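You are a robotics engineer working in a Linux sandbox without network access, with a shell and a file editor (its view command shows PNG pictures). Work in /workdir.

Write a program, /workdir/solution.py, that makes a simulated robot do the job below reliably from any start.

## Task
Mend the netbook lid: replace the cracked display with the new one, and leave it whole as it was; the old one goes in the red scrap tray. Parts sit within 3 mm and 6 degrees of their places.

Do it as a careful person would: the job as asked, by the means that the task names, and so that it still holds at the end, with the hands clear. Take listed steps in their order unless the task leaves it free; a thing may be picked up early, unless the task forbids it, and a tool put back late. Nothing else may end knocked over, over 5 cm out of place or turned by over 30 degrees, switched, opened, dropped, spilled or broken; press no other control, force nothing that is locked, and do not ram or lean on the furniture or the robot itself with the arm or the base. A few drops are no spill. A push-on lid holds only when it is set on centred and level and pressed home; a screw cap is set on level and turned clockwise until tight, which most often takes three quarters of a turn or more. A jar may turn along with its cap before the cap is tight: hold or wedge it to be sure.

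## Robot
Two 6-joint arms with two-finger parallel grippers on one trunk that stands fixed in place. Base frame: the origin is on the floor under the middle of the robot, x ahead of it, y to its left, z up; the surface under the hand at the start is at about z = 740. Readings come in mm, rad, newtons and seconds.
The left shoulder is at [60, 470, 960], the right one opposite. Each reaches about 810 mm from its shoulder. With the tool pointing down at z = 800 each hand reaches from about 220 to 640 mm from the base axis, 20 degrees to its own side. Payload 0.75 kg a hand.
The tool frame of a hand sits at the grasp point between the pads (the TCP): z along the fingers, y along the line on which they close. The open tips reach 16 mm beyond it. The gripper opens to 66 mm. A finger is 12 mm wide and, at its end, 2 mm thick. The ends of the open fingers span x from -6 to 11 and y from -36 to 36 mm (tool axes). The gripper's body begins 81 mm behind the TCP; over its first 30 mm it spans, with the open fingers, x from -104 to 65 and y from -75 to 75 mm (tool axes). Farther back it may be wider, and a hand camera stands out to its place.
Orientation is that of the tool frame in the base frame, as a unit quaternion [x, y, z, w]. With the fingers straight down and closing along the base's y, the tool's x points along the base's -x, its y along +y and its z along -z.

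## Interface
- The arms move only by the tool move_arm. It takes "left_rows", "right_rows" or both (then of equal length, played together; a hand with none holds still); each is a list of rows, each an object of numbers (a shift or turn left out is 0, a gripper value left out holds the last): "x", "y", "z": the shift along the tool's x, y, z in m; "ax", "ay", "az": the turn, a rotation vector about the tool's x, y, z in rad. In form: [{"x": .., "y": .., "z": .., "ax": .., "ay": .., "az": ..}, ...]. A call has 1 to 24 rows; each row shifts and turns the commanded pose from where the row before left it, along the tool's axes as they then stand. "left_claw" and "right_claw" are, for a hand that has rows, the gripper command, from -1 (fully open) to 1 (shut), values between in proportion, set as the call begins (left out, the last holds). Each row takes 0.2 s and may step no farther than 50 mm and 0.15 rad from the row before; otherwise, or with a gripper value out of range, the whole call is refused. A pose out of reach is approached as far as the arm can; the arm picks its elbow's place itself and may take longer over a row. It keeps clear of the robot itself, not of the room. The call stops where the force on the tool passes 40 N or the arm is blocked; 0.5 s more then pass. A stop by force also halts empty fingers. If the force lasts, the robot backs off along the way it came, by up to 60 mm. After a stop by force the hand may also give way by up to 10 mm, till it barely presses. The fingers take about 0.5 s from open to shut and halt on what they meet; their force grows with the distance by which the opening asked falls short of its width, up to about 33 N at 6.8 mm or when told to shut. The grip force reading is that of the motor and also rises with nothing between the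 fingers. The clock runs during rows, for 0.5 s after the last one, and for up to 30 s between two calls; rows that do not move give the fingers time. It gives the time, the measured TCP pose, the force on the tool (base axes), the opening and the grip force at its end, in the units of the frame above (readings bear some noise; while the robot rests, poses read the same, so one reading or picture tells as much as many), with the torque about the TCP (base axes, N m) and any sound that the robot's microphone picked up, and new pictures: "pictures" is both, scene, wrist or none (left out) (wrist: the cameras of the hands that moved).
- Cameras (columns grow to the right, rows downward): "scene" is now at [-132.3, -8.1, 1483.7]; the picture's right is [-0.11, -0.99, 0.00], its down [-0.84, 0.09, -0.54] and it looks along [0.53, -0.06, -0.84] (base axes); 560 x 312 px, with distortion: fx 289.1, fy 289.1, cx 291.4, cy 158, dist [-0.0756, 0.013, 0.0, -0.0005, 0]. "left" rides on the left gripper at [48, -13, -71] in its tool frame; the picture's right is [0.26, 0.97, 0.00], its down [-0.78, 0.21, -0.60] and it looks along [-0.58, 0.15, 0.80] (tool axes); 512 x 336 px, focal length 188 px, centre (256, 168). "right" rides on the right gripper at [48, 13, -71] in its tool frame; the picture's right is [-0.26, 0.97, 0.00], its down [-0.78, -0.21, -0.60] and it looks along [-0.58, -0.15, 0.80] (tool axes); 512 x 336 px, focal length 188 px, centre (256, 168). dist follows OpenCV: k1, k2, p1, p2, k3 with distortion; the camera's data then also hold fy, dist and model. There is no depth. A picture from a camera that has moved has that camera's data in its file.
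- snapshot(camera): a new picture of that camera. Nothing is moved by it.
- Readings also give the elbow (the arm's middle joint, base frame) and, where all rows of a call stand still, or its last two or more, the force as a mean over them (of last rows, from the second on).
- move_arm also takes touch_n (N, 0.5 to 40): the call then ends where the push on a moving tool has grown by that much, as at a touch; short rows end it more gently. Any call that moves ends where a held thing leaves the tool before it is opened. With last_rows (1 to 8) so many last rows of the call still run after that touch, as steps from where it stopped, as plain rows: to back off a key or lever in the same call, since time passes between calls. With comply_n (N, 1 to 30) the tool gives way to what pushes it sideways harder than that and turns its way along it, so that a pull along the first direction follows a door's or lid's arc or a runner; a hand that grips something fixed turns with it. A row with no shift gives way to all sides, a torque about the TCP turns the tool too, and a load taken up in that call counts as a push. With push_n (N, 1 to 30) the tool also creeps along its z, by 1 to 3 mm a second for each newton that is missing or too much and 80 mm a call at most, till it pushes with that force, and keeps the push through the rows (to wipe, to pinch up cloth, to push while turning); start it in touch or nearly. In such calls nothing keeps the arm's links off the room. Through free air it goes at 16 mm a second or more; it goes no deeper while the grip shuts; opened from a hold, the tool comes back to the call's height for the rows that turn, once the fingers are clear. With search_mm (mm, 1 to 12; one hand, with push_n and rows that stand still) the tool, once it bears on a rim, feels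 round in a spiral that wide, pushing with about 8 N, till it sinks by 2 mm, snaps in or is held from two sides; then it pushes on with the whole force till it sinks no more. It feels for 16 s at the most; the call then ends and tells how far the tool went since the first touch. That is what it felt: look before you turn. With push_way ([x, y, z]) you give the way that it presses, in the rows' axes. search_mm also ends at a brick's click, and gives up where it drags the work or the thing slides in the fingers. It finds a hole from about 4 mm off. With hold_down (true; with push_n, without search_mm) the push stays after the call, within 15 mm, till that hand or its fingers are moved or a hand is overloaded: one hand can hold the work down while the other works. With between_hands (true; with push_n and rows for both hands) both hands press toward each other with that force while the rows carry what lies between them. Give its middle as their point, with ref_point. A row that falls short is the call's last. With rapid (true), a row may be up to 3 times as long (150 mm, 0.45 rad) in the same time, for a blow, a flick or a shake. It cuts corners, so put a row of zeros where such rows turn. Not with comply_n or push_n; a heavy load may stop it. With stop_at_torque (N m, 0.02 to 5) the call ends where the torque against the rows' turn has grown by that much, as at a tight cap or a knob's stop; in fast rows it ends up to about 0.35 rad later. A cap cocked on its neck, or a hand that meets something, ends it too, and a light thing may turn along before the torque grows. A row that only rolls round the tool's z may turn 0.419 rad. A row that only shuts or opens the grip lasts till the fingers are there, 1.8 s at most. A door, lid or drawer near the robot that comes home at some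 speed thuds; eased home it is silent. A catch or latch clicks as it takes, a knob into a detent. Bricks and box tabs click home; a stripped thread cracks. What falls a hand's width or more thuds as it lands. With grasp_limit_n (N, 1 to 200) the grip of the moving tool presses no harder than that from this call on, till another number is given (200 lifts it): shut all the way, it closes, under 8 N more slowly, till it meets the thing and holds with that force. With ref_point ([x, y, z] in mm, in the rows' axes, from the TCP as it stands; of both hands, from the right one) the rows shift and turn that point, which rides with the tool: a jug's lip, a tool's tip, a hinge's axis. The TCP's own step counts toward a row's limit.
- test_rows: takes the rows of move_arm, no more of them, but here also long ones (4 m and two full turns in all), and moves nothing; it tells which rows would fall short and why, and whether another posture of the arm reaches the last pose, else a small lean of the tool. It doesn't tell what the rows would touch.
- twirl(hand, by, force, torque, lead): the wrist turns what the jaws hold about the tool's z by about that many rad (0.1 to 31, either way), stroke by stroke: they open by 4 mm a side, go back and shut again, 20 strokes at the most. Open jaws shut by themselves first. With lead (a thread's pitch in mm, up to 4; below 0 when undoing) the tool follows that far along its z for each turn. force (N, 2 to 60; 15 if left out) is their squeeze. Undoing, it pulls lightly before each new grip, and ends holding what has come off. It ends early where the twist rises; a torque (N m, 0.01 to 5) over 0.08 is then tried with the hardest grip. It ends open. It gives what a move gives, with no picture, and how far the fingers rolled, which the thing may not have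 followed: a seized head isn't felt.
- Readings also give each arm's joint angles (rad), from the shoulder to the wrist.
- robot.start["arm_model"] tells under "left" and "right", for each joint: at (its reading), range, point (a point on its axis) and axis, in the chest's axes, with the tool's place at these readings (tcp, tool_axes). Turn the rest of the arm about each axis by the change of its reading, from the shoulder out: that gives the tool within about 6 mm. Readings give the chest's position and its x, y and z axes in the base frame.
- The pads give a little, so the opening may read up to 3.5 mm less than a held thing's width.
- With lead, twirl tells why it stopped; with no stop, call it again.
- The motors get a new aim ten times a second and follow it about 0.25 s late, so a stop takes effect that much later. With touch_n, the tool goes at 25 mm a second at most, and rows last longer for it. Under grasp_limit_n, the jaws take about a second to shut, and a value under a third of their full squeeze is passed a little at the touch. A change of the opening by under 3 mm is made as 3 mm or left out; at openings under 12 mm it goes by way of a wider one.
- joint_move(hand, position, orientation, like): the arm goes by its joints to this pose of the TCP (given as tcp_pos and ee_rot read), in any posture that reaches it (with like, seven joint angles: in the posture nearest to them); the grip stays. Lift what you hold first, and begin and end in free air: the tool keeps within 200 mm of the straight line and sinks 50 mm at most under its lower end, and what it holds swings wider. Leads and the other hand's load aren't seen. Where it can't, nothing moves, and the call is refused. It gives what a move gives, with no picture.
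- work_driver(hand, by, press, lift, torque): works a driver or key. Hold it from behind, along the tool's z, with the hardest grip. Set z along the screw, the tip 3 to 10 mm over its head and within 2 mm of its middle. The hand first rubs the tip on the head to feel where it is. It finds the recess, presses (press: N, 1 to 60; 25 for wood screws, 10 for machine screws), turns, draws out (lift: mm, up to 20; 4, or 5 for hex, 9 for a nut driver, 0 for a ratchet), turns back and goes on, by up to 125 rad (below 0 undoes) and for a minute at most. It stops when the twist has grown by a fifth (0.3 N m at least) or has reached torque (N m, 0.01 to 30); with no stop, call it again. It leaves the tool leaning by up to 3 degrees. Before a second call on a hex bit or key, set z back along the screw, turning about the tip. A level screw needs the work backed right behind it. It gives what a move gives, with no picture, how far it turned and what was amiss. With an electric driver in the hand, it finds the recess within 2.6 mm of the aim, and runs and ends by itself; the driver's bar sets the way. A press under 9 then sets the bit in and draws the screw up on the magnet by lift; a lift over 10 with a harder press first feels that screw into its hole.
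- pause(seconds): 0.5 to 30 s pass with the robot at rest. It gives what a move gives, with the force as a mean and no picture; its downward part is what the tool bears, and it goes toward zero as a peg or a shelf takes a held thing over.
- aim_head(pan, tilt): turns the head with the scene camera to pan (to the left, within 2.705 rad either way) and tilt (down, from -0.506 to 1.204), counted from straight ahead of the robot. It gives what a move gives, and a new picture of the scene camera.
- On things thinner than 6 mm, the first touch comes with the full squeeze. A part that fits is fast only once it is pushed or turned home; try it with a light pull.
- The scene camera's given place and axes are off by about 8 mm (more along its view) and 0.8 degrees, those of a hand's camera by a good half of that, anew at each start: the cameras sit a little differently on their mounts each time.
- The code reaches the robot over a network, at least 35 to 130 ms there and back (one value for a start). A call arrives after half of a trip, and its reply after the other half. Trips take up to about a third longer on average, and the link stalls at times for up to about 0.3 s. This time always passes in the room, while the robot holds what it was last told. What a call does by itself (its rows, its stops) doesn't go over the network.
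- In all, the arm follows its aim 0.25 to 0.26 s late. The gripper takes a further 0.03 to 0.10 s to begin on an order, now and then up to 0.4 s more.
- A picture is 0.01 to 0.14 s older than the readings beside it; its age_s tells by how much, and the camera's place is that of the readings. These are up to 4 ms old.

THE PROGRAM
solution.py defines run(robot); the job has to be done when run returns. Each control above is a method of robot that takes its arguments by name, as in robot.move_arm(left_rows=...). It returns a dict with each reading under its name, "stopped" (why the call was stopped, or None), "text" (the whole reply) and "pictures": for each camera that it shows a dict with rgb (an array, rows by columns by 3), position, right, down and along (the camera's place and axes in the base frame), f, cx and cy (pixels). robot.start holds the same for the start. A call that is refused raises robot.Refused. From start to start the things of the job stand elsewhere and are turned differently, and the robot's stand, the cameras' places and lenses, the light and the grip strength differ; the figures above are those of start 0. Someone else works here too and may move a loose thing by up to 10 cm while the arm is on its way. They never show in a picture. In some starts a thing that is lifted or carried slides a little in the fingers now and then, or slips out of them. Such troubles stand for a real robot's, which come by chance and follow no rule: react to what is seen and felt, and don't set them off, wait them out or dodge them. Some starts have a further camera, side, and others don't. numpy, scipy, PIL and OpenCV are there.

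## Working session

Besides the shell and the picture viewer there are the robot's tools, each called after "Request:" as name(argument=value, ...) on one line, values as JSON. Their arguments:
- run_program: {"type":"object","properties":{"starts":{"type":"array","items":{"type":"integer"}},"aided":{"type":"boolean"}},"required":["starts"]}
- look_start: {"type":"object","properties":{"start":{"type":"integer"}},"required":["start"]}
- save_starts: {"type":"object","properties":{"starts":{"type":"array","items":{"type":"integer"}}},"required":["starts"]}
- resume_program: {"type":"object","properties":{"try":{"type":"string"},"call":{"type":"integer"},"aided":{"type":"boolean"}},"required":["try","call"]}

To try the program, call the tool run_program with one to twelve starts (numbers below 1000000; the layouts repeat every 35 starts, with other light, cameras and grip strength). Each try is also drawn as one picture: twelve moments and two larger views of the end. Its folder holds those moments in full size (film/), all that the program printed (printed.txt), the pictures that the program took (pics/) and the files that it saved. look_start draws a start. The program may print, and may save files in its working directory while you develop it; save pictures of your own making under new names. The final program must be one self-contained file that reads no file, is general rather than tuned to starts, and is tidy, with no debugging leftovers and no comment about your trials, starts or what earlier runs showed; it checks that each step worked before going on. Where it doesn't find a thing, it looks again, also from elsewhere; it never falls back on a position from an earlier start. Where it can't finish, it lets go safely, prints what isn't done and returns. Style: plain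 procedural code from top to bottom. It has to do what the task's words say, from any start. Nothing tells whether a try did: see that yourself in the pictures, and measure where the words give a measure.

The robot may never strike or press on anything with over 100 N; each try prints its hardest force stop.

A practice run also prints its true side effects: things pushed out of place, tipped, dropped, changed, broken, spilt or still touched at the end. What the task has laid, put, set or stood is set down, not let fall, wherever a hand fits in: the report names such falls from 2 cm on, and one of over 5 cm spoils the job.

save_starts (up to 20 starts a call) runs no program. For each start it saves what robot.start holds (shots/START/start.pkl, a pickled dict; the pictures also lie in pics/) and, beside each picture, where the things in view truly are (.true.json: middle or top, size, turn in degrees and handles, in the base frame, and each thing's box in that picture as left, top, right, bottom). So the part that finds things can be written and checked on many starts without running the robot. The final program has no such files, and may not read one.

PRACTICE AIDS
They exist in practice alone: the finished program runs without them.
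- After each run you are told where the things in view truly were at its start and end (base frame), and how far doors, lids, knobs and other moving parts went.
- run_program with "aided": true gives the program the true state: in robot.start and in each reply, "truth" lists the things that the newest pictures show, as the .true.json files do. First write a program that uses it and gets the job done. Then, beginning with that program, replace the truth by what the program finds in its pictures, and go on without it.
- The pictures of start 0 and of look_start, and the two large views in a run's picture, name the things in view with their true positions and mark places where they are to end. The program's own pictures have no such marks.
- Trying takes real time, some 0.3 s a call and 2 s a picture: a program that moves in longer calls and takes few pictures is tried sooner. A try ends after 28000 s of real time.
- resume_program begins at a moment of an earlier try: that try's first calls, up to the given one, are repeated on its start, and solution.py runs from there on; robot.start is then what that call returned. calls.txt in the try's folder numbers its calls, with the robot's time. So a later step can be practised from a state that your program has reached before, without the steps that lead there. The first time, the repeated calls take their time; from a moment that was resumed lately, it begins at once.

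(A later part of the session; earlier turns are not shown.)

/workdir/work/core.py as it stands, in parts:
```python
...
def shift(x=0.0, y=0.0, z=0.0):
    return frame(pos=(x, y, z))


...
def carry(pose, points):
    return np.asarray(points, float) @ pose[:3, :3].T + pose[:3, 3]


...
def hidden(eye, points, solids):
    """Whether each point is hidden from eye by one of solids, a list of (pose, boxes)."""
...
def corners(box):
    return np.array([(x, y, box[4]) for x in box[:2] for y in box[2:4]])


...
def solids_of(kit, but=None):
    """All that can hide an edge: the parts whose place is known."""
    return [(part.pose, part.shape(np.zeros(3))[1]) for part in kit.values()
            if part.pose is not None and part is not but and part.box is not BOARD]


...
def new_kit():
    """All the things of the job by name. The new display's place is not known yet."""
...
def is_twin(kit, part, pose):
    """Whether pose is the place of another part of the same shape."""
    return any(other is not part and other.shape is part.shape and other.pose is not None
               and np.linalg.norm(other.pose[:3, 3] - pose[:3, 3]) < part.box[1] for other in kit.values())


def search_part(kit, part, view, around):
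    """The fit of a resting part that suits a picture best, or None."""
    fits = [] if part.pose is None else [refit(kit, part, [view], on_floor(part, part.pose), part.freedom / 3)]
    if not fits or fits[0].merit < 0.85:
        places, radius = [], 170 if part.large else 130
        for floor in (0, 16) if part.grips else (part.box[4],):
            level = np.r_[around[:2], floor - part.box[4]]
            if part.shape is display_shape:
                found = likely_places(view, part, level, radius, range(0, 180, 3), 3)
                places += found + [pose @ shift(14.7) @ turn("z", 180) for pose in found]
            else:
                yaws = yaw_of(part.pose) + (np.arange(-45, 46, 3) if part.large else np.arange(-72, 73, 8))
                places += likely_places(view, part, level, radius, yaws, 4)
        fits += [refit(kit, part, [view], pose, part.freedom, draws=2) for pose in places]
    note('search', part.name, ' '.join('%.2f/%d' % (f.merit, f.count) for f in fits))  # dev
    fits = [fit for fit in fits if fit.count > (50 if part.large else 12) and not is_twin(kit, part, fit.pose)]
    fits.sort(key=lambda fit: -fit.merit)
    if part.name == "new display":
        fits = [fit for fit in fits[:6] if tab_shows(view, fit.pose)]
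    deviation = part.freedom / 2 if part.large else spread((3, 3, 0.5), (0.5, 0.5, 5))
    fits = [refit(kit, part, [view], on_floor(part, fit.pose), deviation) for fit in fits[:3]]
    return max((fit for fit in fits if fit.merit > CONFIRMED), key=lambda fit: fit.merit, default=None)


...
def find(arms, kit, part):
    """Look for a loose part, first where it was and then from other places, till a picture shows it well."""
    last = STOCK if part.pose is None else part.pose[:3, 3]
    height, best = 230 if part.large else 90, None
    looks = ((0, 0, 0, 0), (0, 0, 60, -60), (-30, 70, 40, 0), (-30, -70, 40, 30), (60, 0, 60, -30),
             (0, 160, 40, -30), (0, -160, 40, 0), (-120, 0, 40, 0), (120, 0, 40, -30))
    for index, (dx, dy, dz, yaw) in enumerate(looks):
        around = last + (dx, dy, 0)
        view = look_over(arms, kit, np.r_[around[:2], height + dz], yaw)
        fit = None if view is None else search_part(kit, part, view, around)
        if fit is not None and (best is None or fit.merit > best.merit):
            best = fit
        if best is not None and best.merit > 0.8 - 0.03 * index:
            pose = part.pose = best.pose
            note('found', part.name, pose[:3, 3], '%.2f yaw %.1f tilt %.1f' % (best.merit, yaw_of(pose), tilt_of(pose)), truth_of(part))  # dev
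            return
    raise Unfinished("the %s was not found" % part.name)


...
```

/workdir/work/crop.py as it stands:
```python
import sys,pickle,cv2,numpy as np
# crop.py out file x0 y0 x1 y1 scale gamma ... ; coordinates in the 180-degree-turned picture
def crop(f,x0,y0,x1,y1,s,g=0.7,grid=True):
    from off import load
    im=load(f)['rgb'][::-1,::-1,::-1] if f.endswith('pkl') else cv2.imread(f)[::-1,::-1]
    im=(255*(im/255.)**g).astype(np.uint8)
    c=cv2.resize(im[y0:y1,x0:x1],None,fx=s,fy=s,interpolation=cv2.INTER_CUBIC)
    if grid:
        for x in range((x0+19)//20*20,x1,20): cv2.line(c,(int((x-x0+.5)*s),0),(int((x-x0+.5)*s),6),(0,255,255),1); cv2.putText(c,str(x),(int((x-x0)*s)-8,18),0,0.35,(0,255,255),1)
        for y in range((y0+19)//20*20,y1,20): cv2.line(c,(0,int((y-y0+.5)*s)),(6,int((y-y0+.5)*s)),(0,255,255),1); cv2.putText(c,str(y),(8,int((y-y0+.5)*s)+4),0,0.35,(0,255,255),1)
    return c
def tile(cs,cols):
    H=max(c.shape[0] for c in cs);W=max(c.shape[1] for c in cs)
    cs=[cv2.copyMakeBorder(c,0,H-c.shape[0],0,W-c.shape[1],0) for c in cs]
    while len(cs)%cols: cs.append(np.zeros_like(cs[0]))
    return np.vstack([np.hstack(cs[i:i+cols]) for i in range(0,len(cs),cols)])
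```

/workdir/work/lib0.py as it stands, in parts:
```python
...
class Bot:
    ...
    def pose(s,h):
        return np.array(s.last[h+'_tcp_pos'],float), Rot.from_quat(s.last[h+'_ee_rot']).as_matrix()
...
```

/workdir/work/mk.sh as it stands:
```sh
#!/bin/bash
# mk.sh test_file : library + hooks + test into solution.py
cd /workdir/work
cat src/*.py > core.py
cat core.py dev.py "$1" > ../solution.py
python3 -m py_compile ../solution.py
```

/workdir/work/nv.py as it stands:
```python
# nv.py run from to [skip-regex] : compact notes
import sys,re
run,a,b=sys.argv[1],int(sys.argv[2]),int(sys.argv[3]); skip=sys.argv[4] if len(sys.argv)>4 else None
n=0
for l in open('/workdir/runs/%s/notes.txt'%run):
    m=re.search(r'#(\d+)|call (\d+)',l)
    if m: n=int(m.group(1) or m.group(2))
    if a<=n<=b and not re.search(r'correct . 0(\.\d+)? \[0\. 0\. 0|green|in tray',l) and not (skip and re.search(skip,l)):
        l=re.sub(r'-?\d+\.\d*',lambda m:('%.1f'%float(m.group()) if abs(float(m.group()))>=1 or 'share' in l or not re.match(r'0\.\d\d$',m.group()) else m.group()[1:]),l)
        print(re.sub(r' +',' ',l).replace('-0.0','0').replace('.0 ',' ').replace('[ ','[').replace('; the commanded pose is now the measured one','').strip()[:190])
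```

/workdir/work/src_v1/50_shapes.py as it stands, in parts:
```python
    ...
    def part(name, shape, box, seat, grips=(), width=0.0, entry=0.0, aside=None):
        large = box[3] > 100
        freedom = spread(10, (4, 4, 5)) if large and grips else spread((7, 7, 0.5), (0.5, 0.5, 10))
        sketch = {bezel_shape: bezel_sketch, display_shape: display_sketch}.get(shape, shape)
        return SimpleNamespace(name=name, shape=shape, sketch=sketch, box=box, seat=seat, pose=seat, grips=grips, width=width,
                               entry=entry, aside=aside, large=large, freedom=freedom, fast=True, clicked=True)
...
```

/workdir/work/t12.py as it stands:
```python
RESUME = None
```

```bash
cd /workdir/work; cat ed.py; python3 - <<'E'
import re
p='src/70_find.py'; s=open(p).read()
s=s.replace('''def search_part(kit, part, view, around):''','''def is_afloat(kit, part, pose):
    """Whether a small part would hang in the air at pose."""
    base = carry(pose, corners(part.box))
    return not part.large and base[:, 2].min() > 6 and not hidden(base[0] - (0, 0, 1e4), base, solids_of(kit, part)).any()


def search_part(kit, part, view, around):''')
s=s.replace('''    fits = [fit for fit in fits if fit.count > (50 if part.large else 12) and not is_twin(kit, part, fit.pose)]
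''','''    fits = [fit for fit in fits if fit.count > (50 if part.large else 12)
            and not is_twin(kit, part, fit.pose) and not is_afloat(kit, part, fit.pose)]
''')
s=s.replace("            pose = part.pose = best.pose\n","            part.pose = best.pose\n            pose = part.pose  # dev\n")
open(p,'w').write(s)
E
./mk.sh t12.py; python3 - <<'E'
import sys; sys.path.insert(0,'/workdir/work')
from core import *
kit=new_kit(); p=kit['left cover']
for pos in [(-168,75,33.6),(-160,78,17),(-101.8,92,27.2),(-85,60,41.5),(-110,60,23.1)]: print(pos,is_afloat(kit,p,shift(*pos)))
E
```

```text
def sub(p,*pairs):
    p='/workdir/work/src/'+p; s=open(p).read()
    for a,b in pairs:
        assert s.count(a)==1,(p,a,s.count(a)); s=s.replace(a,b)
    open(p,'w').write(s)
def between(p,a,b,new):
    p='/workdir/work/src/'+p; s=open(p).read(); i=s.index(a); j=s.index(b,i+1); open(p,'w').write(s[:i]+new+s[j:])
(-168, 75, 33.6) True
(-160, 78, 17) False
(-101.8, 92, 27.2) False
(-85, 60, 41.5) False
(-110, 60, 23.1) False
```

Request:
run_program(starts=[51,52,55,56,57,58,59,60,61,62,63,64], aided=true)

```text
start 51: the program ran to its end; ended at 623 s after 406 calls; force stops 0; side effects: none; picture: runs/028_start51/film.png
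truly, at the start (base frame, mm): new display middle [443.0, -356.0, 759.0], turned -85.0 degrees; black bezel middle [493.0, 0.0, 764.0], turned -90.0 degrees; grey hinge cover middle [396.0, 92.0, 764.0], turned -90.0 degrees; grey hinge cover middle [396.0, -92.0, 764.0], turned -90.0 degrees; cracked display middle [497.0, 0.0, 760.0], turned -90.0 degrees; lid scrap top [386.0, 300.0, 749.0], turned -90.0 degrees; red scrap tray middle [386.0, 300.0, 756.0], turned -90.0 degrees; blue kit board middle [458.0, 0.0, 746.0], turned -90.0 degrees; netbook lid middle [493.0, 0.0, 757.0], turned -90.0 degrees
truly, at the end (base frame, mm): new display middle [497.0, 0.0, 760.0], turned -90.0 degrees; black bezel middle [493.0, 0.0, 764.0], turned -90.0 degrees; grey hinge cover middle [396.0, 92.0, 764.0], turned -90.0 degrees; grey hinge cover middle [396.0, -92.0, 764.0], turned -90.0 degrees; cracked display middle [387.0, 302.0, 755.0], turned -90.0 degrees; lid scrap top [386.0, 302.0, 749.0], turned -90.0 degrees; red scrap tray middle [386.0, 302.0, 756.0], turned -90.0 degrees
The new display is in, and the lid is whole again.

start 52: the program ran to its end; ended at 629 s after 416 calls; force stops 0; side effects: none; picture: runs/028_start52/film.png
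truly, at the start (base frame, mm): new display middle [437.0, -305.0, 759.0], turned 77.0 degrees; black bezel middle [493.0, 0.0, 764.0], turned -90.0 degrees; grey hinge cover middle [396.0, 92.0, 764.0], turned -90.0 degrees; grey hinge cover middle [396.0, -92.0, 764.0], turned -90.0 degrees; cracked display middle [497.0, 0.0, 760.0], turned -90.0 degrees; lid scrap top [386.0, 300.0, 749.0], turned -90.0 degrees; red scrap tray middle [386.0, 300.0, 756.0], turned -90.0 degrees; blue kit board middle [458.0, 0.0, 746.0], turned -90.0 degrees; netbook lid middle [493.0, 0.0, 757.0], turned -90.0 degrees; lid leaflet middle [738.0, 0.0, 873.0], turned -90.0 degrees
truly, at the end (base frame, mm): new display middle [497.0, 0.0, 760.0], turned -90.0 degrees; black bezel middle [493.0, 0.0, 764.0], turned -90.0 degrees; grey hinge cover middle [396.0, 92.0, 764.0], turned -90.0 degrees; grey hinge cover middle [396.0, -92.0, 764.0], turned -91.0 degrees; cracked display middle [388.0, 301.0, 755.0], turned -90.0 degrees; lid scrap top [386.0, 301.0, 749.0], turned -90.0 degrees; red scrap tray middle [386.0, 301.0, 756.0], turned -90.0 degrees
Trying again: the right cover is not where it was
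The new display is in, and the lid is whole again.

start 55: the program ran to its end; ended at 603 s after 392 calls; force stops 0; side effects: none; picture: runs/028_start55/film.png
truly, at the start (base frame, mm): new display middle [470.0, -307.0, 758.0], turned -121.0 degrees; black bezel middle [493.0, 0.0, 764.0], turned -90.0 degrees; grey hinge cover middle [396.0, 92.0, 764.0], turned -90.0 degrees; grey hinge cover middle [396.0, -92.0, 764.0], turned -90.0 degrees; cracked display middle [497.0, 0.0, 760.0], turned -90.0 degrees; lid scrap top [386.0, 300.0, 749.0], turned -90.0 degrees; blue kit board middle [458.0, 0.0, 746.0], turned -90.0 degrees; netbook lid middle [493.0, 0.0, 757.0], turned -90.0 degrees; red scrap tray middle [386.0, 300.0, 756.0], turned -90.0 degrees
truly, at the end (base frame, mm): new display middle [497.0, -1.0, 760.0], turned -90.0 degrees; black bezel middle [493.0, 0.0, 764.0], turned -90.0 degrees; grey hinge cover middle [396.0, 92.0, 764.0], turned -90.0 degrees; grey hinge cover middle [396.0, -92.0, 764.0], turned -90.0 degrees; cracked display middle [384.0, 302.0, 755.0], turned -89.0 degrees; lid scrap top [386.0, 302.0, 749.0], turned -90.0 degrees; red scrap tray middle [386.0, 302.0, 756.0], turned -90.0 degrees
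The new display is in, and the lid is whole again.

start 56: the program ran to its end; ended at 1102 s after 619 calls; force stops 0; side effects: none; picture: runs/028_start56/film.png
truly, at the start (base frame, mm): new display middle [400.0, -317.0, 759.0], turned -95.0 degrees; black bezel middle [493.0, 0.0, 764.0], turned -90.0 degrees; grey hinge cover middle [396.0, 92.0, 764.0], turned -90.0 degrees; grey hinge cover middle [396.0, -92.0, 764.0], turned -90.0 degrees; cracked display middle [497.0, 0.0, 760.0], turned -90.0 degrees; lid scrap top [386.0, 300.0, 749.0], turned -90.0 degrees; red scrap tray middle [386.0, 300.0, 756.0], turned -90.0 degrees; blue kit board middle [458.0, 0.0, 746.0], turned -90.0 degrees; netbook lid middle [493.0, 0.0, 757.0], turned -90.0 degrees
truly, at the end (base frame, mm): new display middle [493.0, 11.0, 760.0], turned -94.0 degrees; black bezel middle [489.0, 11.0, 764.0], turned -94.0 degrees; grey hinge cover middle [398.0, 110.0, 764.0], turned -94.0 degrees; grey hinge cover middle [386.0, -74.0, 764.0], turned -94.0 degrees; cracked display middle [388.0, 303.0, 755.0], turned -90.0 degrees; lid scrap top [387.0, 303.0, 749.0], turned -90.0 degrees; red scrap tray middle [387.0, 303.0, 756.0], turned -90.0 degrees
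Trying again: the lid is not where it was
Trying again: the new display is not where it was
Trying again: the new display is not where it was
Trying again: the new display is not where it was
Trying again: the left cover has not clicked home
The new display is in, and the lid is whole again.

start 57: the program ran to its end; ended at 630 s after 410 calls; force stops 0; side effects: none; picture: runs/028_start57/film.png
truly, at the start (base frame, mm): new display middle [378.0, -372.0, 757.0], turned 179.0 degrees; black bezel middle [493.0, -50.0, 764.0], turned -90.0 degrees; grey hinge cover middle [396.0, 42.0, 764.0], turned -90.0 degrees; grey hinge cover middle [396.0, -142.0, 764.0], turned -90.0 degrees; cracked display middle [497.0, -50.0, 760.0], turned -90.0 degrees; lid scrap top [386.0, 250.0, 749.0], turned -90.0 degrees; red scrap tray middle [386.0, 250.0, 756.0], turned -90.0 degrees; blue kit board middle [458.0, -50.0, 746.0], turned -90.0 degrees; netbook lid middle [493.0, -50.0, 757.0], turned -90.0 degrees; lid leaflet middle [738.0, -50.0, 873.0], turned -90.0 degrees
truly, at the end (base frame, mm): new display middle [498.0, -50.0, 760.0], turned -90.0 degrees; black bezel middle [493.0, -50.0, 764.0], turned -90.0 degrees; grey hinge cover middle [396.0, 42.0, 764.0], turned -90.0 degrees; grey hinge cover middle [396.0, -142.0, 764.0], turned -90.0 degrees; cracked display middle [388.0, 250.0, 755.0], turned -90.0 degrees; lid scrap top [386.0, 251.0, 749.0], turned -90.0 degrees; red scrap tray middle [386.0, 251.0, 756.0], turned -90.0 degrees; blue kit board middle [458.0, -50.0, 746.0], turned -90.0 degrees
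The new display is in, and the lid is whole again.

start 58: the program ran to its end; ended at 582 s after 400 calls; force stops 0; side effects: none; picture: runs/028_start58/film.png
truly, at the start (base frame, mm): new display middle [426.0, -272.0, 757.0], turned 166.0 degrees; black bezel middle [493.0, 0.0, 764.0], turned -90.0 degrees; grey hinge cover middle [396.0, 92.0, 764.0], turned -90.0 degrees; grey hinge cover middle [396.0, -92.0, 764.0], turned -90.0 degrees; cracked display middle [497.0, 0.0, 760.0], turned -90.0 degrees; lid scrap top [386.0, 300.0, 749.0], turned -90.0 degrees; blue kit board middle [458.0, 0.0, 746.0], turned -90.0 degrees; red scrap tray middle [386.0, 300.0, 756.0], turned -90.0 degrees; netbook lid middle [493.0, 0.0, 757.0], turned -90.0 degrees
truly, at the end (base frame, mm): new display middle [497.0, 0.0, 760.0], turned -90.0 degrees; black bezel middle [493.0, 0.0, 764.0], turned -90.0 degrees; grey hinge cover middle [396.0, 92.0, 764.0], turned -91.0 degrees; grey hinge cover middle [396.0, -92.0, 764.0], turned -90.0 degrees; cracked display middle [386.0, 300.0, 755.0], turned -90.0 degrees; lid scrap top [386.0, 301.0, 749.0], turned -90.0 degrees; red scrap tray middle [386.0, 301.0, 756.0], turned -90.0 degrees
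The new display is in, and the lid is whole again.

start 59: the program ran to its end; ended at 632 s after 414 calls; force stops 0; side effects: none; picture: runs/028_start59/film.png
truly, at the start (base frame, mm): new display middle [449.0, -357.0, 759.0], turned -120.0 degrees; black bezel middle [493.0, 0.0, 764.0], turned -90.0 degrees; grey hinge cover middle [396.0, 92.0, 764.0], turned -90.0 degrees; grey hinge cover middle [396.0, -92.0, 764.0], turned -90.0 degrees; cracked display middle [497.0, 0.0, 760.0], turned -90.0 degrees; lid scrap top [386.0, 300.0, 749.0], turned -90.0 degrees; red scrap tray middle [386.0, 300.0, 756.0], turned -90.0 degrees; blue kit board middle [458.0, 0.0, 746.0], turned -90.0 degrees; netbook lid middle [493.0, 0.0, 757.0], turned -90.0 degrees; lid leaflet middle [751.0, -9.0, 873.0], turned -92.0 degrees
truly, at the end (base frame, mm): new display middle [498.0, 0.0, 760.0], turned -90.0 degrees; black bezel middle [493.0, 0.0, 764.0], turned -90.0 degrees; grey hinge cover middle [396.0, 92.0, 764.0], turned -90.0 degrees; grey hinge cover middle [396.0, -92.0, 764.0], turned -90.0 degrees; cracked display middle [387.0, 300.0, 755.0], turned -90.0 degrees; lid scrap top [386.0, 301.0, 749.0], turned -90.0 degrees; red scrap tray middle [386.0, 301.0, 756.0], turned -90.0 degrees
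The new display is in, and the lid is whole again.

start 60: the program ran to its end; ended at 710 s after 469 calls; force stops 0; side effects: none; picture: runs/028_start60/film.png
truly, at the start (base frame, mm): new display middle [340.0, -401.0, 759.0], turned 85.0 degrees; black bezel middle [493.0, -50.0, 764.0], turned -90.0 degrees; grey hinge cover middle [396.0, 42.0, 764.0], turned -90.0 degrees; grey hinge cover middle [396.0, -142.0, 764.0], turned -90.0 degrees; cracked display middle [497.0, -50.0, 760.0], turned -90.0 degrees; lid scrap top [386.0, 250.0, 749.0], turned -90.0 degrees; red scrap tray middle [386.0, 250.0, 756.0], turned -90.0 degrees; blue kit board middle [458.0, -50.0, 746.0], turned -90.0 degrees; netbook lid middle [493.0, -50.0, 757.0], turned -90.0 degrees
truly, at the end (base frame, mm): new display middle [497.0, -50.0, 760.0], turned -90.0 degrees; black bezel middle [493.0, -50.0, 764.0], turned -90.0 degrees; grey hinge cover middle [396.0, 42.0, 764.0], turned -90.0 degrees; grey hinge cover middle [396.0, -142.0, 764.0], turned -90.0 degrees; cracked display middle [389.0, 250.0, 755.0], turned -90.0 degrees; lid scrap top [386.0, 251.0, 749.0], turned -90.0 degrees; red scrap tray middle [386.0, 251.0, 756.0], turned -90.0 degrees; blue kit board middle [458.0, -50.0, 746.0], turned -90.0 degrees
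Trying again: the bezel slipped from the fingers
Trying again: the new display slipped from the fingers
Trying again: the plug is not where it was
The new display is in, and the lid is whole again.

start 61: the program ran to its end; ended at 588 s after 398 calls; force stops 0; side effects: none; picture: runs/028_start61/film.png
truly, at the start (base frame, mm): new display middle [411.0, -322.0, 759.0], turned 148.0 degrees; black bezel middle [493.0, 0.0, 764.0], turned -90.0 degrees; grey hinge cover middle [396.0, 92.0, 764.0], turned -90.0 degrees; grey hinge cover middle [396.0, -92.0, 764.0], turned -90.0 degrees; cracked display middle [497.0, 0.0, 760.0], turned -90.0 degrees; lid scrap top [386.0, 300.0, 749.0], turned -90.0 degrees; blue kit board middle [458.0, 0.0, 746.0], turned -90.0 degrees; netbook lid middle [493.0, 0.0, 757.0], turned -90.0 degrees; red scrap tray middle [386.0, 300.0, 756.0], turned -90.0 degrees
truly, at the end (base frame, mm): new display middle [497.0, 0.0, 760.0], turned -90.0 degrees; black bezel middle [493.0, 0.0, 764.0], turned -90.0 degrees; grey hinge cover middle [396.0, 92.0, 764.0], turned -90.0 degrees; grey hinge cover middle [396.0, -92.0, 764.0], turned -89.0 degrees; cracked display middle [384.0, 300.0, 755.0], turned -90.0 degrees; lid scrap top [386.0, 301.0, 749.0], turned -90.0 degrees; red scrap tray middle [386.0, 301.0, 756.0], turned -90.0 degrees
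The new display is in, and the lid is whole again.

start 62: the program ran to its end; ended at 928 s after 581 calls; force stops 0; side effects: none; picture: runs/028_start62/film.png
truly, at the start (base frame, mm): new display middle [424.0, -319.0, 759.0], turned 106.0 degrees; black bezel middle [493.0, 0.0, 764.0], turned -90.0 degrees; grey hinge cover middle [396.0, 92.0, 764.0], turned -90.0 degrees; grey hinge cover middle [396.0, -92.0, 764.0], turned -90.0 degrees; cracked display middle [497.0, 0.0, 760.0], turned -90.0 degrees; lid scrap top [386.0, 300.0, 749.0], turned -90.0 degrees; red scrap tray middle [386.0, 300.0, 756.0], turned -90.0 degrees; blue kit board middle [458.0, 0.0, 746.0], turned -90.0 degrees; netbook lid middle [493.0, 0.0, 757.0], turned -90.0 degrees
truly, at the end (base frame, mm): new display middle [497.0, 1.0, 760.0], turned -90.0 degrees; black bezel middle [493.0, 2.0, 764.0], turned -90.0 degrees; grey hinge cover middle [396.0, 94.0, 764.0], turned -90.0 degrees; grey hinge cover middle [396.0, -90.0, 764.0], turned -90.0 degrees; cracked display middle [385.0, 302.0, 755.0], turned -90.0 degrees; lid scrap top [386.0, 302.0, 749.0], turned -90.0 degrees; red scrap tray middle [386.0, 302.0, 756.0], turned -90.0 degrees
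Trying again: the old display slipped from the fingers
Trying again: the new display has slid in the fingers
Trying again: the new display is not seen in the hand
Trying again: the bezel slipped from the fingers
The new display is in, and the lid is whole again.

start 63: the program ran to its end; ended at 671 s after 439 calls; force stops 0; side effects: none; picture: runs/028_start63/film.png
truly, at the start (base frame, mm): new display middle [436.0, -326.0, 759.0], turned 101.0 degrees; black bezel middle [493.0, 0.0, 764.0], turned -90.0 degrees; grey hinge cover middle [396.0, 92.0, 764.0], turned -90.0 degrees; grey hinge cover middle [396.0, -92.0, 764.0], turned -90.0 degrees; cracked display middle [497.0, 0.0, 760.0], turned -90.0 degrees; lid scrap top [386.0, 300.0, 749.0], turned -90.0 degrees; blue kit board middle [458.0, 0.0, 746.0], turned -90.0 degrees; netbook lid middle [493.0, 0.0, 757.0], turned -90.0 degrees; red scrap tray middle [386.0, 300.0, 756.0], turned -90.0 degrees; lid leaflet middle [746.0, 4.0, 873.0], turned -90.0 degrees
truly, at the end (base frame, mm): new display middle [498.0, -1.0, 760.0], turned -90.0 degrees; black bezel middle [493.0, 0.0, 764.0], turned -90.0 degrees; grey hinge cover middle [396.0, 92.0, 764.0], turned -90.0 degrees; grey hinge cover middle [396.0, -92.0, 764.0], turned -90.0 degrees; cracked display middle [386.0, 300.0, 755.0], turned -90.0 degrees; lid scrap top [386.0, 301.0, 749.0], turned -90.0 degrees; red scrap tray middle [386.0, 301.0, 756.0], turned -90.0 degrees
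Trying again: the bezel is not seen in the hand
The new display is in, and the lid is whole again.

start 64: the program ran to its end; ended at 605 s after 402 calls; force stops 0; side effects: none; picture: runs/028_start64/film.png
truly, at the start (base frame, mm): new display middle [409.0, -331.0, 759.0], turned 12.0 degrees; black bezel middle [493.0, -50.0, 764.0], turned -90.0 degrees; grey hinge cover middle [396.0, 42.0, 764.0], turned -90.0 degrees; grey hinge cover middle [396.0, -142.0, 764.0], turned -90.0 degrees; cracked display middle [497.0, -50.0, 760.0], turned -90.0 degrees; lid scrap top [386.0, 250.0, 749.0], turned -90.0 degrees; red scrap tray middle [386.0, 250.0, 756.0], turned -90.0 degrees; blue kit board middle [458.0, -50.0, 746.0], turned -90.0 degrees; netbook lid middle [493.0, -50.0, 757.0], turned -90.0 degrees; lid leaflet middle [738.0, -50.0, 873.0], turned -90.0 degrees
truly, at the end (base frame, mm): new display middle [497.0, -50.0, 760.0], turned -90.0 degrees; black bezel middle [493.0, -50.0, 764.0], turned -90.0 degrees; grey hinge cover middle [396.0, 42.0, 764.0], turned -89.0 degrees; grey hinge cover middle [396.0, -142.0, 764.0], turned -90.0 degrees; cracked display middle [390.0, 251.0, 755.0], turned -90.0 degrees; lid scrap top [386.0, 252.0, 749.0], turned -90.0 degrees; red scrap tray middle [386.0, 252.0, 756.0], turned -90.0 degrees; blue kit board middle [458.0, -50.0, 746.0], turned -90.0 degrees
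The new display is in, and the lid is whole again.
```

```bash
cd /workdir/work; grep -n "checkpoint\|AGAIN\|lid moved" ../runs/028_start56/notes.txt | cut -c1-120;  python3 nv.py 028_start56 180 420
```

```text
6:== checkpoint 0 call 42 t 76.0
17:== checkpoint 1 call 64 t 106.7
27:== checkpoint 2 call 87 t 140.9
44:== checkpoint 3 call 127 t 199.8
55:== checkpoint 4 call 152 t 237.5
74:== checkpoint 5 call 189 t 293.0
95:#216 AGAIN the lid is not where it was
107:#235 AGAIN the new display is not where it was
151:#283 AGAIN the new display is not where it was
157:#294 AGAIN the new display is not where it was
208:== checkpoint 6 call 375 t 674.2
226:== checkpoint 7 call 411 t 728.3
253:== checkpoint 8 call 472 t 825.7
276:#515 AGAIN the left cover has not clicked home
314:== checkpoint 9 call 589 t 1052.2
#185 down [-0.6 .66 .54 -0.1 .29 .11] [-0.9 1 7.5]
#189 rest old display .91 142 [1.1 1.2 1.1 .21 -0.1 .56] T(-105 302 10 yaw 0 tilt 0)
== checkpoint 5 call 189 t 293.0
#193 search new display .67/168 .32/42 .81/206 .81/206 .31/41 .67/169 .68/170 .29/40 .66/167 .81/206 .30/40 .61/148
#193 found new display [-97.1 -316.9 -1.6] .81 yaw -4.7 tilt 0.8 T(-93 -317 14 yaw -5 tilt 0)
#193 plan new display right [7 -120.7 14.6] [0 0 -1.0] spin 5
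#196 rest new display .98 118 [.87 -0.3 -1 .17 -0.2 -0.1] T(-93 -317 14 yaw -5 tilt 0)
#198 rest new display .93 136 [0 .12 -0.1 -0.1 -0.1 0] T(-93 -317 14 yaw -5 tilt 0)
#202 at grip [-0.8 -0.7 -0.7 -0.2 -0.1 -0.2]
#205 held new display .89 85 gap 5.6 change [0 0.4 3.1 1.5 -0.1 .22] pose [-97.7 -316.6 37.6 1.2 -1.3 -4.6] T(-94 -317 44 yaw -5 tilt 2)
#207 held new display .97 93 gap 5.6 change [-1.8 -2.3 -11 -5.2 0.1 .86] pose [-65.6 -228.8 15.9 -6.2 .59 .29] T(-63 -227 35 yaw 1 tilt 4)
#208 stopped in row 9 (right hand): the arm was blocked
#209 held new display .91 92 gap 5.9 change [-2.2 -1.1 -3.8 -1.8 .04 1.1] pose [-20 -200.4 10 -7.4 -0.1 -0.9] T(-20 -198 29 yaw 0 tilt 5)
#211 wide .90 steady .64
#211 held new display .91 91 gap 5.6 change [2.7 .54 -1.7 .35 -1.6 -2.0] pose [8.9 -7.6 27.6 -0.2 -1.8 -2.9] T(11 -8 46 yaw -3 tilt 1)
#216 wide .80 steady .79
#216 held new display .80 244 gap 5.6 change [-1.6 .45 2.4 1.1 1.8 .09] pose [-2 .93 21.2 .91 1.6 .08] T(3 0 37 yaw 0 tilt 3)
#216 AGAIN the lid is not where it was
#229 correct l .84 [2.8 -13.1 0.3 -0.1 -0.1 3.9]
#231 search new display .43/102 .79/93 .94/48 .85/40 .58/95 .96/47 .82/41 .96/218 .93/215 .63/148 .88/207 .86/203 .64/152
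#231 found new display [19 -10 3.8] .87 yaw -176.4 tilt 1.6 T(1 0 19 yaw -1 tilt 2)
#231 plan new display right [7 120.7 14.6] [0 0 -1.0] spin -90 STOP [19 -10.0]
#235 rest new display .38 82 [-3.1 -1 -1.1 .11 .29 -0.4] T(1 0 19 yaw -1 tilt 2)
#235 AGAIN the new display is not where it was
#244 correct r .97 [5.7 -11.2 .27 0 -0.1 3.9]
#244 search new display .97/200
#244 found new display [19.2 -10.1 3.6] .99 yaw -176.6 tilt 1.7 T(1 0 19 yaw -1 tilt 2)
#244 plan new display left [7 -120.7 14.6] [0 0 -1.0] flip spin 90 STOP [19 -10.0]
#248 rest new display .81 143 [-1.8 -0.1 2.3 0 .07 .22] T(1 0 19 yaw -1 tilt 2)
#251 rest new display .88 122 [.29 -0.1 -0.1 .02 -0.1 0] T(1 0 19 yaw -1 tilt 2)
#253 at grip [-1.3 .49 -1 .07 .09 .08]
#256 wide .86 steady .79
#256 held new display .79 93 gap 5.6 change [-0.3 .45 -4.4 2 .18 -0.1 ] pose [15.8 -7.8 22.8 -0.4 1.6 -176.4] T(1 2 36 yaw 0 tilt 1)
#258 wide .76 steady .80
#258 held new display .80 92 gap 5.6 change [-0.3 -0.1 .13 -0.1 .03 -0.1] pose [13.2 -5.5 24.7 -1.2 .71 -176.8] T(-1 5 38 yaw 0 tilt 1)
#260 wide .84 steady .67
#260 held new display .84 99 gap 5.6 change [-0.6 -0.3 -2 2 -1.2 -0.2] pose [15.5 -9.2 31.6 2.7 1.7 -131.8] T(4 -6 46 yaw 45 tilt 0)
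#262 wide .81 steady .74
#262 held new display .74 87 gap 5.6 change [.13 -0.5 -0.1 .13 0 -0.3 ] pose [17.7 -7.1 33.9 .43 0 -86.7] T(13 -7 48 yaw 90 tilt 2)
#264 wide .79 steady .75
#264 held new display .75 88 gap 5.6 change [.12 -0.3 .12 0.1 -0.1 -0.2] pose [20.6 -9.5 33.4 .37 0 -86.8] T(16 -9 48 yaw 90 tilt 2)
#270 down [.16 -1.2 -2.8 -0.5 -0.3 -0.1] [-4.5 6.6 3.4]
#276 search new display .61/99 .47/52 .42/40 .65/63 .47/55 .45/44 .49/70 .27/80 .72/113 .30/80 .27/79 .58/93 .30/80
#278 search new display .60/61 .59/50 .68/42 .69/44 .59/37 .58/41 .64/42 .73/79 .63/59 .73/80 .61/61 .56/59 .59/60
#280 search new display .60/89 .74/62 .51/39 .62/52 .59/46 .52/42 .64/56 .72/106 .31/64 .31/62 .63/92 .32/64 .33/65
#280 found new display [31.4 -30.9 -7.2] .77 yaw 94.1 tilt 2.4 T(15 -11 23 yaw 90 tilt 2)
#280 plan new display left [7 120.7 15.1] [-0.1 0 -1.0] spin -30 STOP [31 -31.0]
#283 rest new display .06 6 [.13 .01 0 0 0 .04] T(15 -11 23 yaw 90 tilt 2)
#283 AGAIN the new display is not where it was
#290 search new display .87/107
#290 found new display [31.4 -27.2 -6.2] .87 yaw 94.3 tilt 2.3 T(15 -11 23 yaw 90 tilt 2)
#290 plan new display left [7 120.7 15.1] [-0.1 0 -1.0] spin -30 STOP [31 -27.0]
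#294 rest new display .12 14 [-0.3 0 -0.1 0 -0.1 .08] T(15 -11 23 yaw 90 tilt 2)
#294 AGAIN the new display is not where it was
#301 search new display .88/112
#303 search new display .88/52
#306 search new display .67/92 .74/69 .42/48 .55/47 .57/54 .42/50 .53/48 .75/111 .29/65 .38/77 .61/90 .31/65 .37/74
#306 found new display [26.1 -26.5 2.9] .76 yaw 93.7 tilt 4.3 T(15 -11 23 yaw 90 tilt 2)
#306 plan new display left [7 120.7 14.6] [0 0 -1.0] spin -30 STOP [26 -26.0]
#308 rest new display .76 121 [-6 4.7 2.6 .72 -2 .51] T(15 -11 23 yaw 90 tilt 2)
#310 rest new display .76 106 [.02 .25 -0.3 .08 -0.2 .09] T(15 -11 23 yaw 90 tilt 2)
#315 at grip [2.4 -2.8 4.9 -0.7 -0.6 -0.3]
#318 wide .77 steady .73
#318 held new display .73 75 gap 5.6 change [-0.6 -0.6 -1.1 0 .52 -0.3] pose [17.7 -20.2 27.8 -1.5 2.4 93.8 ] T(13 -15 44 yaw 90 tilt 3)
#320 held new display .83 88 gap 5.6 change [-0.7 -0.1 -4 -0.4 1.9 .08] pose [16.9 -18.7 24.2 1.7 2 93.7] T(13 -14 44 yaw 90 tilt 3)
#322 wide .79 steady .77
#322 held new display .77 82 gap 5.6 change [-0.1 -0.4 .25 -0.2 -0.1 -0.1] pose [16.4 -19.4 29.8 0.3 .04 63.5] T(9 -13 48 yaw 60 tilt 2)
#324 wide .76 steady .73
#324 held new display .73 77 gap 5.6 change [0 -0.1 .15 -0.1 -0.1 0 ] pose [26.1 -26.9 33.8 -0.3 0.1 63.6 ] T(18 -22 52 yaw 60 tilt 1)
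#333 down [2.9 -2.5 -6.7 -0.8 -0.6 .26] [-0.9 1 5.8]
#340 search new display .82/126 .80/120 .47/89 .34/42 .72/28 .34/66 .34/40 .46/71 .83/124 .34/54 .52/78 .62/90 .34/52
#340 found new display [25.4 -37.5 7.0] .85 yaw 64 tilt 0.7 T(21 -24 24 yaw 60 tilt 3)
#340 plan new display left [7 120.7 15.1] [0.1 0 -1.0] spin -64
#343 rest new display .84 129 [-0.3 -0.4 .73 -1 -0.2 -0.1] T(21 -24 24 yaw 60 tilt 3)
#345 rest new display .92 130 [-0.3 -0.3 .07 -0.1 -0.1 -0.2] T(21 -24 24 yaw 60 tilt 3)
#349 at grip [.42 .24 2.2 0 0 .07]
#352 wide .81 steady .78
#352 held new display .78 89 gap 5.6 change [-0.1 -0.6 2.6 -0.5 -1.1 -0.3] pose [22.1 -36.5 32.5 -2.1 -0.2 63.4] T(18 -23 41 yaw 60 tilt 3)
#354 wide .82 steady .75
#354 held new display .75 86 gap 5.6 change [.09 .24 -0.9 .32 .15 0.1 ] pose [19.9 -33.4 26.1 .92 .77 32.2] T(17 -21 35 yaw 29 tilt 5)
#356 held new display .82 94 gap 5.6 change [-0.1 .15 -0.7 .31 .07 .03] pose [19.6 -35.1 32.5 .41 0.1 -0.1] T(18 -25 42 yaw -4 tilt 4)
#358 wide .84 steady .75
#358 held new display .75 86 gap 5.6 change [-0.3 -0.2 1.1 -0.5 .07 -0.1] pose [-1.6 .76 30.1 -0.3 .64 -0.3] T(-1 12 38 yaw -4 tilt 4)
#364 held new display .89 282 gap 5.6 change [-0.3 1.4 -7.4 3.5 .41 .08] pose [.31 1.6 12.6 3.6 .18 .04] T(1 12 28 yaw -4 tilt 4)
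#367 hover [-0.3 0 8.2 -0.1 .02 0]
#368 lowered [-0.6 -0.2 -0.3 0 0 .05] [-1.9 1.7 2.5] False
#370 held new display .94 289 gap 5.6 change [.71 -0.1 .01 .03 -1 .13] pose [.02 -0.1 -0.1 0 -1 .15] T(0 11 16 yaw -4 tilt 0)
#370 misfit 0.5 1.2
#375 final new display .95 [.18 -0.2 -0.5 .01 -0.8 .18] False T(0 11 15 yaw -4 tilt 0)
#375 misfit 0.6 0.7
== checkpoint 6 call 375 t 674.2
#379 search plug .09/3 .87/28 .67/8 .50/6 .58/7 .58/21 .79/19 .58/14 .54/14
#379 found plug [-150.4 -23.3 10.5] .87 yaw 4.9 tilt 0 T(-155 -2 5 yaw 0 tilt 0)
#379 plan plug left [-1 0 -5.5] [0.1 0 -1.0] spin -5
#382 rest plug .98 43 [.63 -0.4 0 0 0 -0.1] T(-155 -2 5 yaw 0 tilt 0)
#385 rest plug .84 49 [.52 -0.1 .01 0 .03 -0.2] T(-155 -2 5 yaw 0 tilt 0)
#389 at grip [0.7 .69 .09 .12 -0.1 0 ]
#392 held plug .96 43 gap 23.4 change [.37 .04 .11 0 .12 0] pose [-74.7 -22.2 14.2 .57 .26 4.5 ] T(-155 0 32 yaw 0 tilt 1)
#394 held plug .96 43 gap 23.4 change [.03 .01 0 .01 .15 0] pose [-75.3 -20.6 14.4 .36 .45 -0.1] T(-155 2 32 yaw -5 tilt 0)
#396 held plug 1 45 gap 23.4 change [-0.1 .01 .11 0 0 0 ] pose [1.1 .06 19.7 -0.1 .03 .03] T(-78 16 37 yaw -4 tilt 0)
#399 held plug .89 40 gap 23.4 change [.08 .01 .06 0 -0.4 0 ] pose [.21 1.5 8.1 .07 -0.3 0 ] T(-79 18 26 yaw -4 tilt 0)
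#404 hover [-0.4 0.4 7.2 .07 0.1 .24]
#405 lowered 0 [0.7 -0.2 -0.3 -0.1 -0.3 -0.1 ] [2.5 -4.2 8.4] False
#406 pressed 12 [.83 -0.2 -0.7 -0.1 -0.5 -0.5] [3.2 -3.8 16.2] False
#407 HEARD snap
#407 pressed 17 [1.2 -0.4 -1.5 0 -0.7 -0.5] [1.7 -1.4 19.9] True
#411 final plug .95 [-0.8 -0.5 .89 .07 .04 -0.2] True T(-78 16 16 yaw -5 tilt 0)
#411 misfit 1 0.9
== checkpoint 7 call 411 t 728.3
#414 search bezel .19/48 .85/208 .84/207 .86/211 .86/211 .82/207 .58/137 .83/208 .58/143
#414 found bezel [-36.3 576.1 -21.9] .87 yaw 3.8 tilt 0.9 T(0 589 0 yaw 0 tilt 0)
#414 plan bezel left [-3 122.4 17.3] [0 0 -1.0] spin -4
#417 rest bezel .94 137 [1.2 .17 -0.1 -1.4 .18 -0.1] T(0 589 0 yaw 0 tilt 0)
#420 rest bezel 1 152 [.14 0.3 -0.7 .36 -0.2 -0.1] T(0 589 0 yaw 0 tilt 0)
```

```bash
cd /workdir/work; grep "green" ../runs/028_start56/notes.txt | head -14; ls ../runs/028_start56/ | grep "v02[23]"; cat z1.py; cat ag2.py
```

```text
#193 green [np.int64(8), np.int64(0)]
#193 green [np.int64(8), np.int64(0)]
#193 green [np.int64(8), np.int64(0)]
#193 green [np.int64(0), np.int64(7)]
#193 green [np.int64(0), np.int64(7)]
#193 green [np.int64(0), np.int64(7)]
#231 green [np.int64(0), np.int64(9)]
#231 green [np.int64(0), np.int64(9)]
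#231 green [np.int64(10), np.int64(0)]
#231 green [np.int64(10), np.int64(0)]
#231 green [np.int64(0), np.int64(9)]
#231 green [np.int64(0), np.int64(0)]
#244 green [np.int64(10), np.int64(0)]
#276 green [np.int64(17), np.int64(0)]
v0229l.pkl
v0231l.pkl
v0235r.pkl
from ag2 import *
ims=[agim('../runs/%s.pkl'%f,3,(150,363,110,260)) for f in sys.argv[1:]]
cv2.imwrite('a.png',tile(ims,2))
# scene + part agreement overlays
from off import *
def agim(f,scale=1.5,crop=None):
    arm,kit,v,d=getv(f); sh=correct(arm,kit,v); im=canvas(v,scale,.6,d['rgb'])
    s=match_edges(v,v.camera,*fixed_scene(kit,v.camera[:3,3],False),2); e=edge_errors(v,v.camera,s.points,s,2)[0]; ok=agreement(e,s)
    for u,k in zip((s.pixels+.5)*scale,ok): cv2.circle(im,(int(u[0]*8),int(u[1]*8)),10,(0,255,0) if k else (0,0,255),-1,cv2.LINE_AA,3)
    for n,p in kit.items():
        if p.pose is not None and not p.fast and n!='board': over(im,v,placed(p.pose,p.shape,v.camera[:3,3]),solids_of(kit),scale,(0,255,255))
    im=flip(im)
    if crop: im=im[int(crop[2]*scale):int(crop[3]*scale),int(crop[0]*scale):int(crop[1]*scale)].copy()
    cv2.putText(im,'%s %.2f'%(f[-18:],sh),(4,16),0,0.5,(0,255,255),1); return im
if __name__=='__main__':
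    ims=[agim('../runs/%s.pkl'%f,float(sys.argv[1])) for f in sys.argv[2:]]
    cv2.imwrite('a.png',tile(ims,2) if len(ims)>1 else ims[0])
```

```bash
cd /workdir/work; cat off.py; python3 ag2.py 1.3 028_start56/v0231l 028_start56/v0244r
```

```text
import pickle, glob, copy, sys, os
import core
from core import *
from crop import tile
np.set_printoptions(suppress=True, linewidth=170, precision=2)
class In(pickle.Unpickler):
    def persistent_load(s, n): return None if n == 'robot' else getattr(core,n)
def load(f): return In(open(f,'rb')).load()
def getv(f):
    d=load(f); arm=d['arm']; kit=d['kit']
    if kit and isinstance(kit['tray'],dict):
        old=kit; kit=new_kit(); arm.part=None
        for k,p in old.items(): kit[k].pose=p['pose']; kit[k].fast=p['fast'] and p['pose'] is not None
    if kit and 'lid' not in kit:
        kit={**{k:new_kit()[k] for k in ('board','lid')},**kit}; kit['board'].fast=kit['tray'].fast
    for k,p in (kit or {}).items():
        for a,b in vars(new_kit()[k]).items():
            if a=='freedom' or not hasattr(p,a): setattr(p,a,b)
    v=make_view(arm,d['pic']); v.raw=d['rgb']
    return arm, kit, v, d
def canvas(view,scale=2,gamma=0.65,raw=None):
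    im=(255*(np.clip(view.rgb if raw is None else raw,0,255)[:,:,::-1]/255.)**gamma).astype(np.uint8)
    return cv2.resize(im,None,fx=scale,fy=scale,interpolation=cv2.INTER_CUBIC)
def over(im,view,edges,solids,scale=2,col=(0,255,0),cam=None):
    s=edge_samples(view,view.camera if cam is None else cam,edges,solids)
    for u in (s.pixels+.5)*scale: cv2.circle(im,(int(u[0]*8),int(u[1]*8)),9,col,-1,cv2.LINE_AA,3)
    return im
def scene(view,kit,scale=2,raw=None,gamma=.65):
    im=canvas(view,scale,gamma,raw); e,so=fixed_scene(kit,view.camera[:3,3],False); over(im,view,e,so,scale)
    for n,p in kit.items():
        if p.pose is not None and not p.fast: over(im,view,placed(p.pose,p.shape,view.camera[:3,3]),so,scale,(0,255,255))
    return im
def flip(im,text=None):
    im=im[::-1,::-1].copy()
    if text: cv2.putText(im,text,(4,16),0,0.5,(0,255,255),1)
    return im
def dg(e): return np.r_[e[:3],np.degrees(e[3:])]
```

View /workdir/work/a.png

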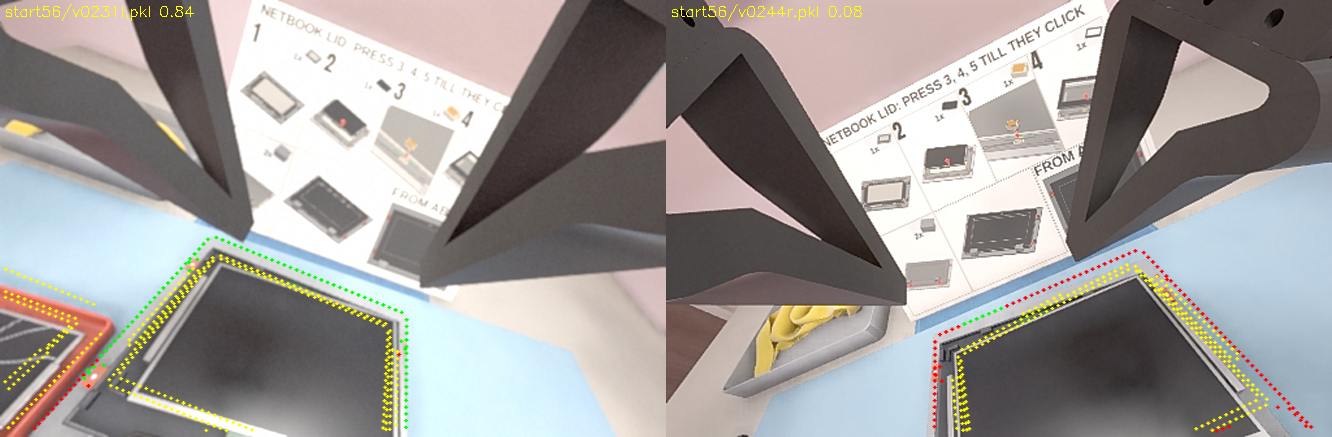

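```bash
cd /workdir/work; python3 nv.py 028_start56 478 590 'wide|search'; for r in 52 60 62 63; do echo $r; grep "AGAIN" ../runs/028_start$r/notes.txt; done
```

```text
#480 rest left cover .97 35 [.26 .03 0 0 0 0.5 ] T(-157 78 9 yaw 0 tilt 0)
#482 rest left cover .94 45 [0 0 -0.1 0 .03 .07] T(-157 78 9 yaw 0 tilt 0)
#485 at grip [.84 -0.5 -0.2 -0.3 -0.2 .01]
#488 held left cover .76 26 gap 29 change [1.7 .13 -0.5 -0.2 2.4 0] pose [-58.8 -35.7 18.9 -0.3 2.5 4.4] T(-158 78 39 yaw 0 tilt 1)
#490 held left cover .82 28 gap 29 change [.01 0 .14 0 -0.5 0] pose [1.1 1 19.7 .13 -0.5 -0.1 ] T(-95 110 41 yaw -4 tilt 2)
#492 held left cover .82 28 gap 29 change [-0.2 0 .18 0 .12 0 ] pose [-0.7 .21 18.1 .11 .23 0 ] T(-97 109 39 yaw -4 tilt 2)
#494 hover [-0.5 .12 15.6 .05 0.1 -0.1]
#495 lowered 6.5 [0.6 .22 8.9 -0.1 -0.3 .02] [-2 0.7 5.1] False
#497 felt [.85 .77 -0.9 -1.6 -2 .54] [0.5 0.2 6.4] False
#498 HEARD snap
#498 pressed 12 [1 .74 -2.4 -1.5 -1.8 .34] [4.6 -3.4 22.3] True
#501 HEARD pop
#502 final left cover .98 [.19 .78 0.2 .07 -0.3 -0.1] False T(-95 110 19 yaw -4 tilt 0)
#502 misfit 0.9 0.2
#509 pushed left 10 [-102.5 92.8 28.0] [1 -1.7 16 ] False
#510 pushed left 16 [-102.6 92.8 27.9] [-1.4 1.1 19.2] False
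#511 pushed left 22 [-102.4 92.8 27.8] [1.8 -2.3 27.1] False
#512 pushed left 28 [-102.3 92.8 27.6] [2.2 -3.1 34.2] False
#515 AGAIN the left cover has not clicked home
#521 found left cover [-102 92.6 27.6] 1 yaw -0.8 tilt 0.3 T(-95 110 19 yaw -4 tilt 0)
#521 plan left cover left [-1.7 0 -10.5] [0 0 -1.0] spin 1
#523 rest left cover .86 30 [.04 .11 .01 0 0 .01] T(-95 110 19 yaw -4 tilt 0)
#527 rest left cover .94 45 [.24 .19 -0.2 0 0 -0.2] T(-95 110 19 yaw -4 tilt 0)
#533 at grip [-0.2 .52 .12 .09 .09 .05]
#535 HEARD pop
#536 held left cover .82 28 gap 29.4 change [-0.8 .01 1.5 .06 4 .01] pose [-0.2 .56 21.2 .09 3.5 -0.8] T(-94 109 39 yaw -4 tilt 0)
#538 held left cover .89 32 gap 29.4 change [-1 .01 1.5 0 1.9 0] pose [-0.8 -0.8 20.6 -0.2 1.9 .01] T(-94 108 37 yaw -3 tilt 4)
#540 held left cover .79 30 gap 29.4 change [-2 .01 2.1 0 .78 0] pose [-1.5 -0.2 21.1 -0.1 .77 0 ] T(-92 108 36 yaw -3 tilt 6)
#552 blocked [1.2 -1.4 1.9] [-8.6 7 22.6]
#553 hover [1.2 -1.4 18.4 -0.2 -0.2 0]
#554 lowered 6.5 [2.7 -2.1 17.6 -0.4 -0.7 .25] [-11.8 7.9 36.8] False
#556 felt [4.8 -1 18.6 0 -0.8 1.9] [6.4 -5.1 5 ] False
#562 blocked [-3.1 1.4 -1.1] [-2.6 1.5 -2.6]
#564 held left cover .66 23 gap 29.4 change [1.1 0 -0.1 .01 4.1 .02] pose [-1.9 .84 16.6 .41 4.5 -0.1] T(-93 110 31 yaw -4 tilt 2)
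#566 blocked [-3 -0.9 -0.4] [-8.2 5.9 3 ]
#567 hover [-2.9 -0.9 16.2 .12 .25 -0.2]
#568 lowered 6.5 [-2.7 -1.2 15.7 .18 0 -0.4 ] [-10.5 7 23.7] False
#570 stopped in row 2 (left hand): it sank and bears again, or is held from two sides
#570 felt [-4.2 -0.1 8.8 -0.2 -1 -0.3] [0.8 -0.2 3.2] False
#571 lowered 0 [-3.3 -0.2 6.7 .58 .17 -0.1] [-11.8 10.5 21.2] False
#573 felt [-4.4 .49 4.8 -1.3 -2.2 1.3] [8.7 -6.2 7.6] False
#577 blocked [-5.4 0.9 -4.3] [3.2 -5.2 -6.5]
#579 held left cover .63 22 gap 29.4 change [.86 0 .13 .03 3 .01] pose [-3.2 .66 14.1 .55 3.9 -0.2] T(-95 110 29 yaw -5 tilt 1)
#582 blocked [-3.5 1.4 -0.9] [-6.7 4.1 4.6]
#583 hover [-3.3 1.1 15.6 .71 .58 0]
#584 lowered 6.5 [-4 .43 5.4 .02 .33 .62] [-5.3 0.7 8 ] False
#585 HEARD snap
#585 lowered 0 [-3.8 .37 3.6 .43 .52 .18] [-11.2 9.8 17 ] True
#589 final left cover .96 [.06 .64 .25 0.1 -0.3 -0.1 ] True T(-95 110 19 yaw -4 tilt 0)
#589 misfit 0.7 0.3
== checkpoint 9 call 589 t 1052.2
52
#377 AGAIN the right cover is not where it was
60
#120 AGAIN the bezel slipped from the fingers
#231 AGAIN the new display slipped from the fingers
#311 AGAIN the plug is not where it was
62
#180 AGAIN the old display slipped from the fingers
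#248 AGAIN the new display has slid in the fingers
#293 AGAIN the new display is not seen in the hand
#418 AGAIN the bezel slipped from the fingers
63
#291 AGAIN the bezel is not seen in the hand
```

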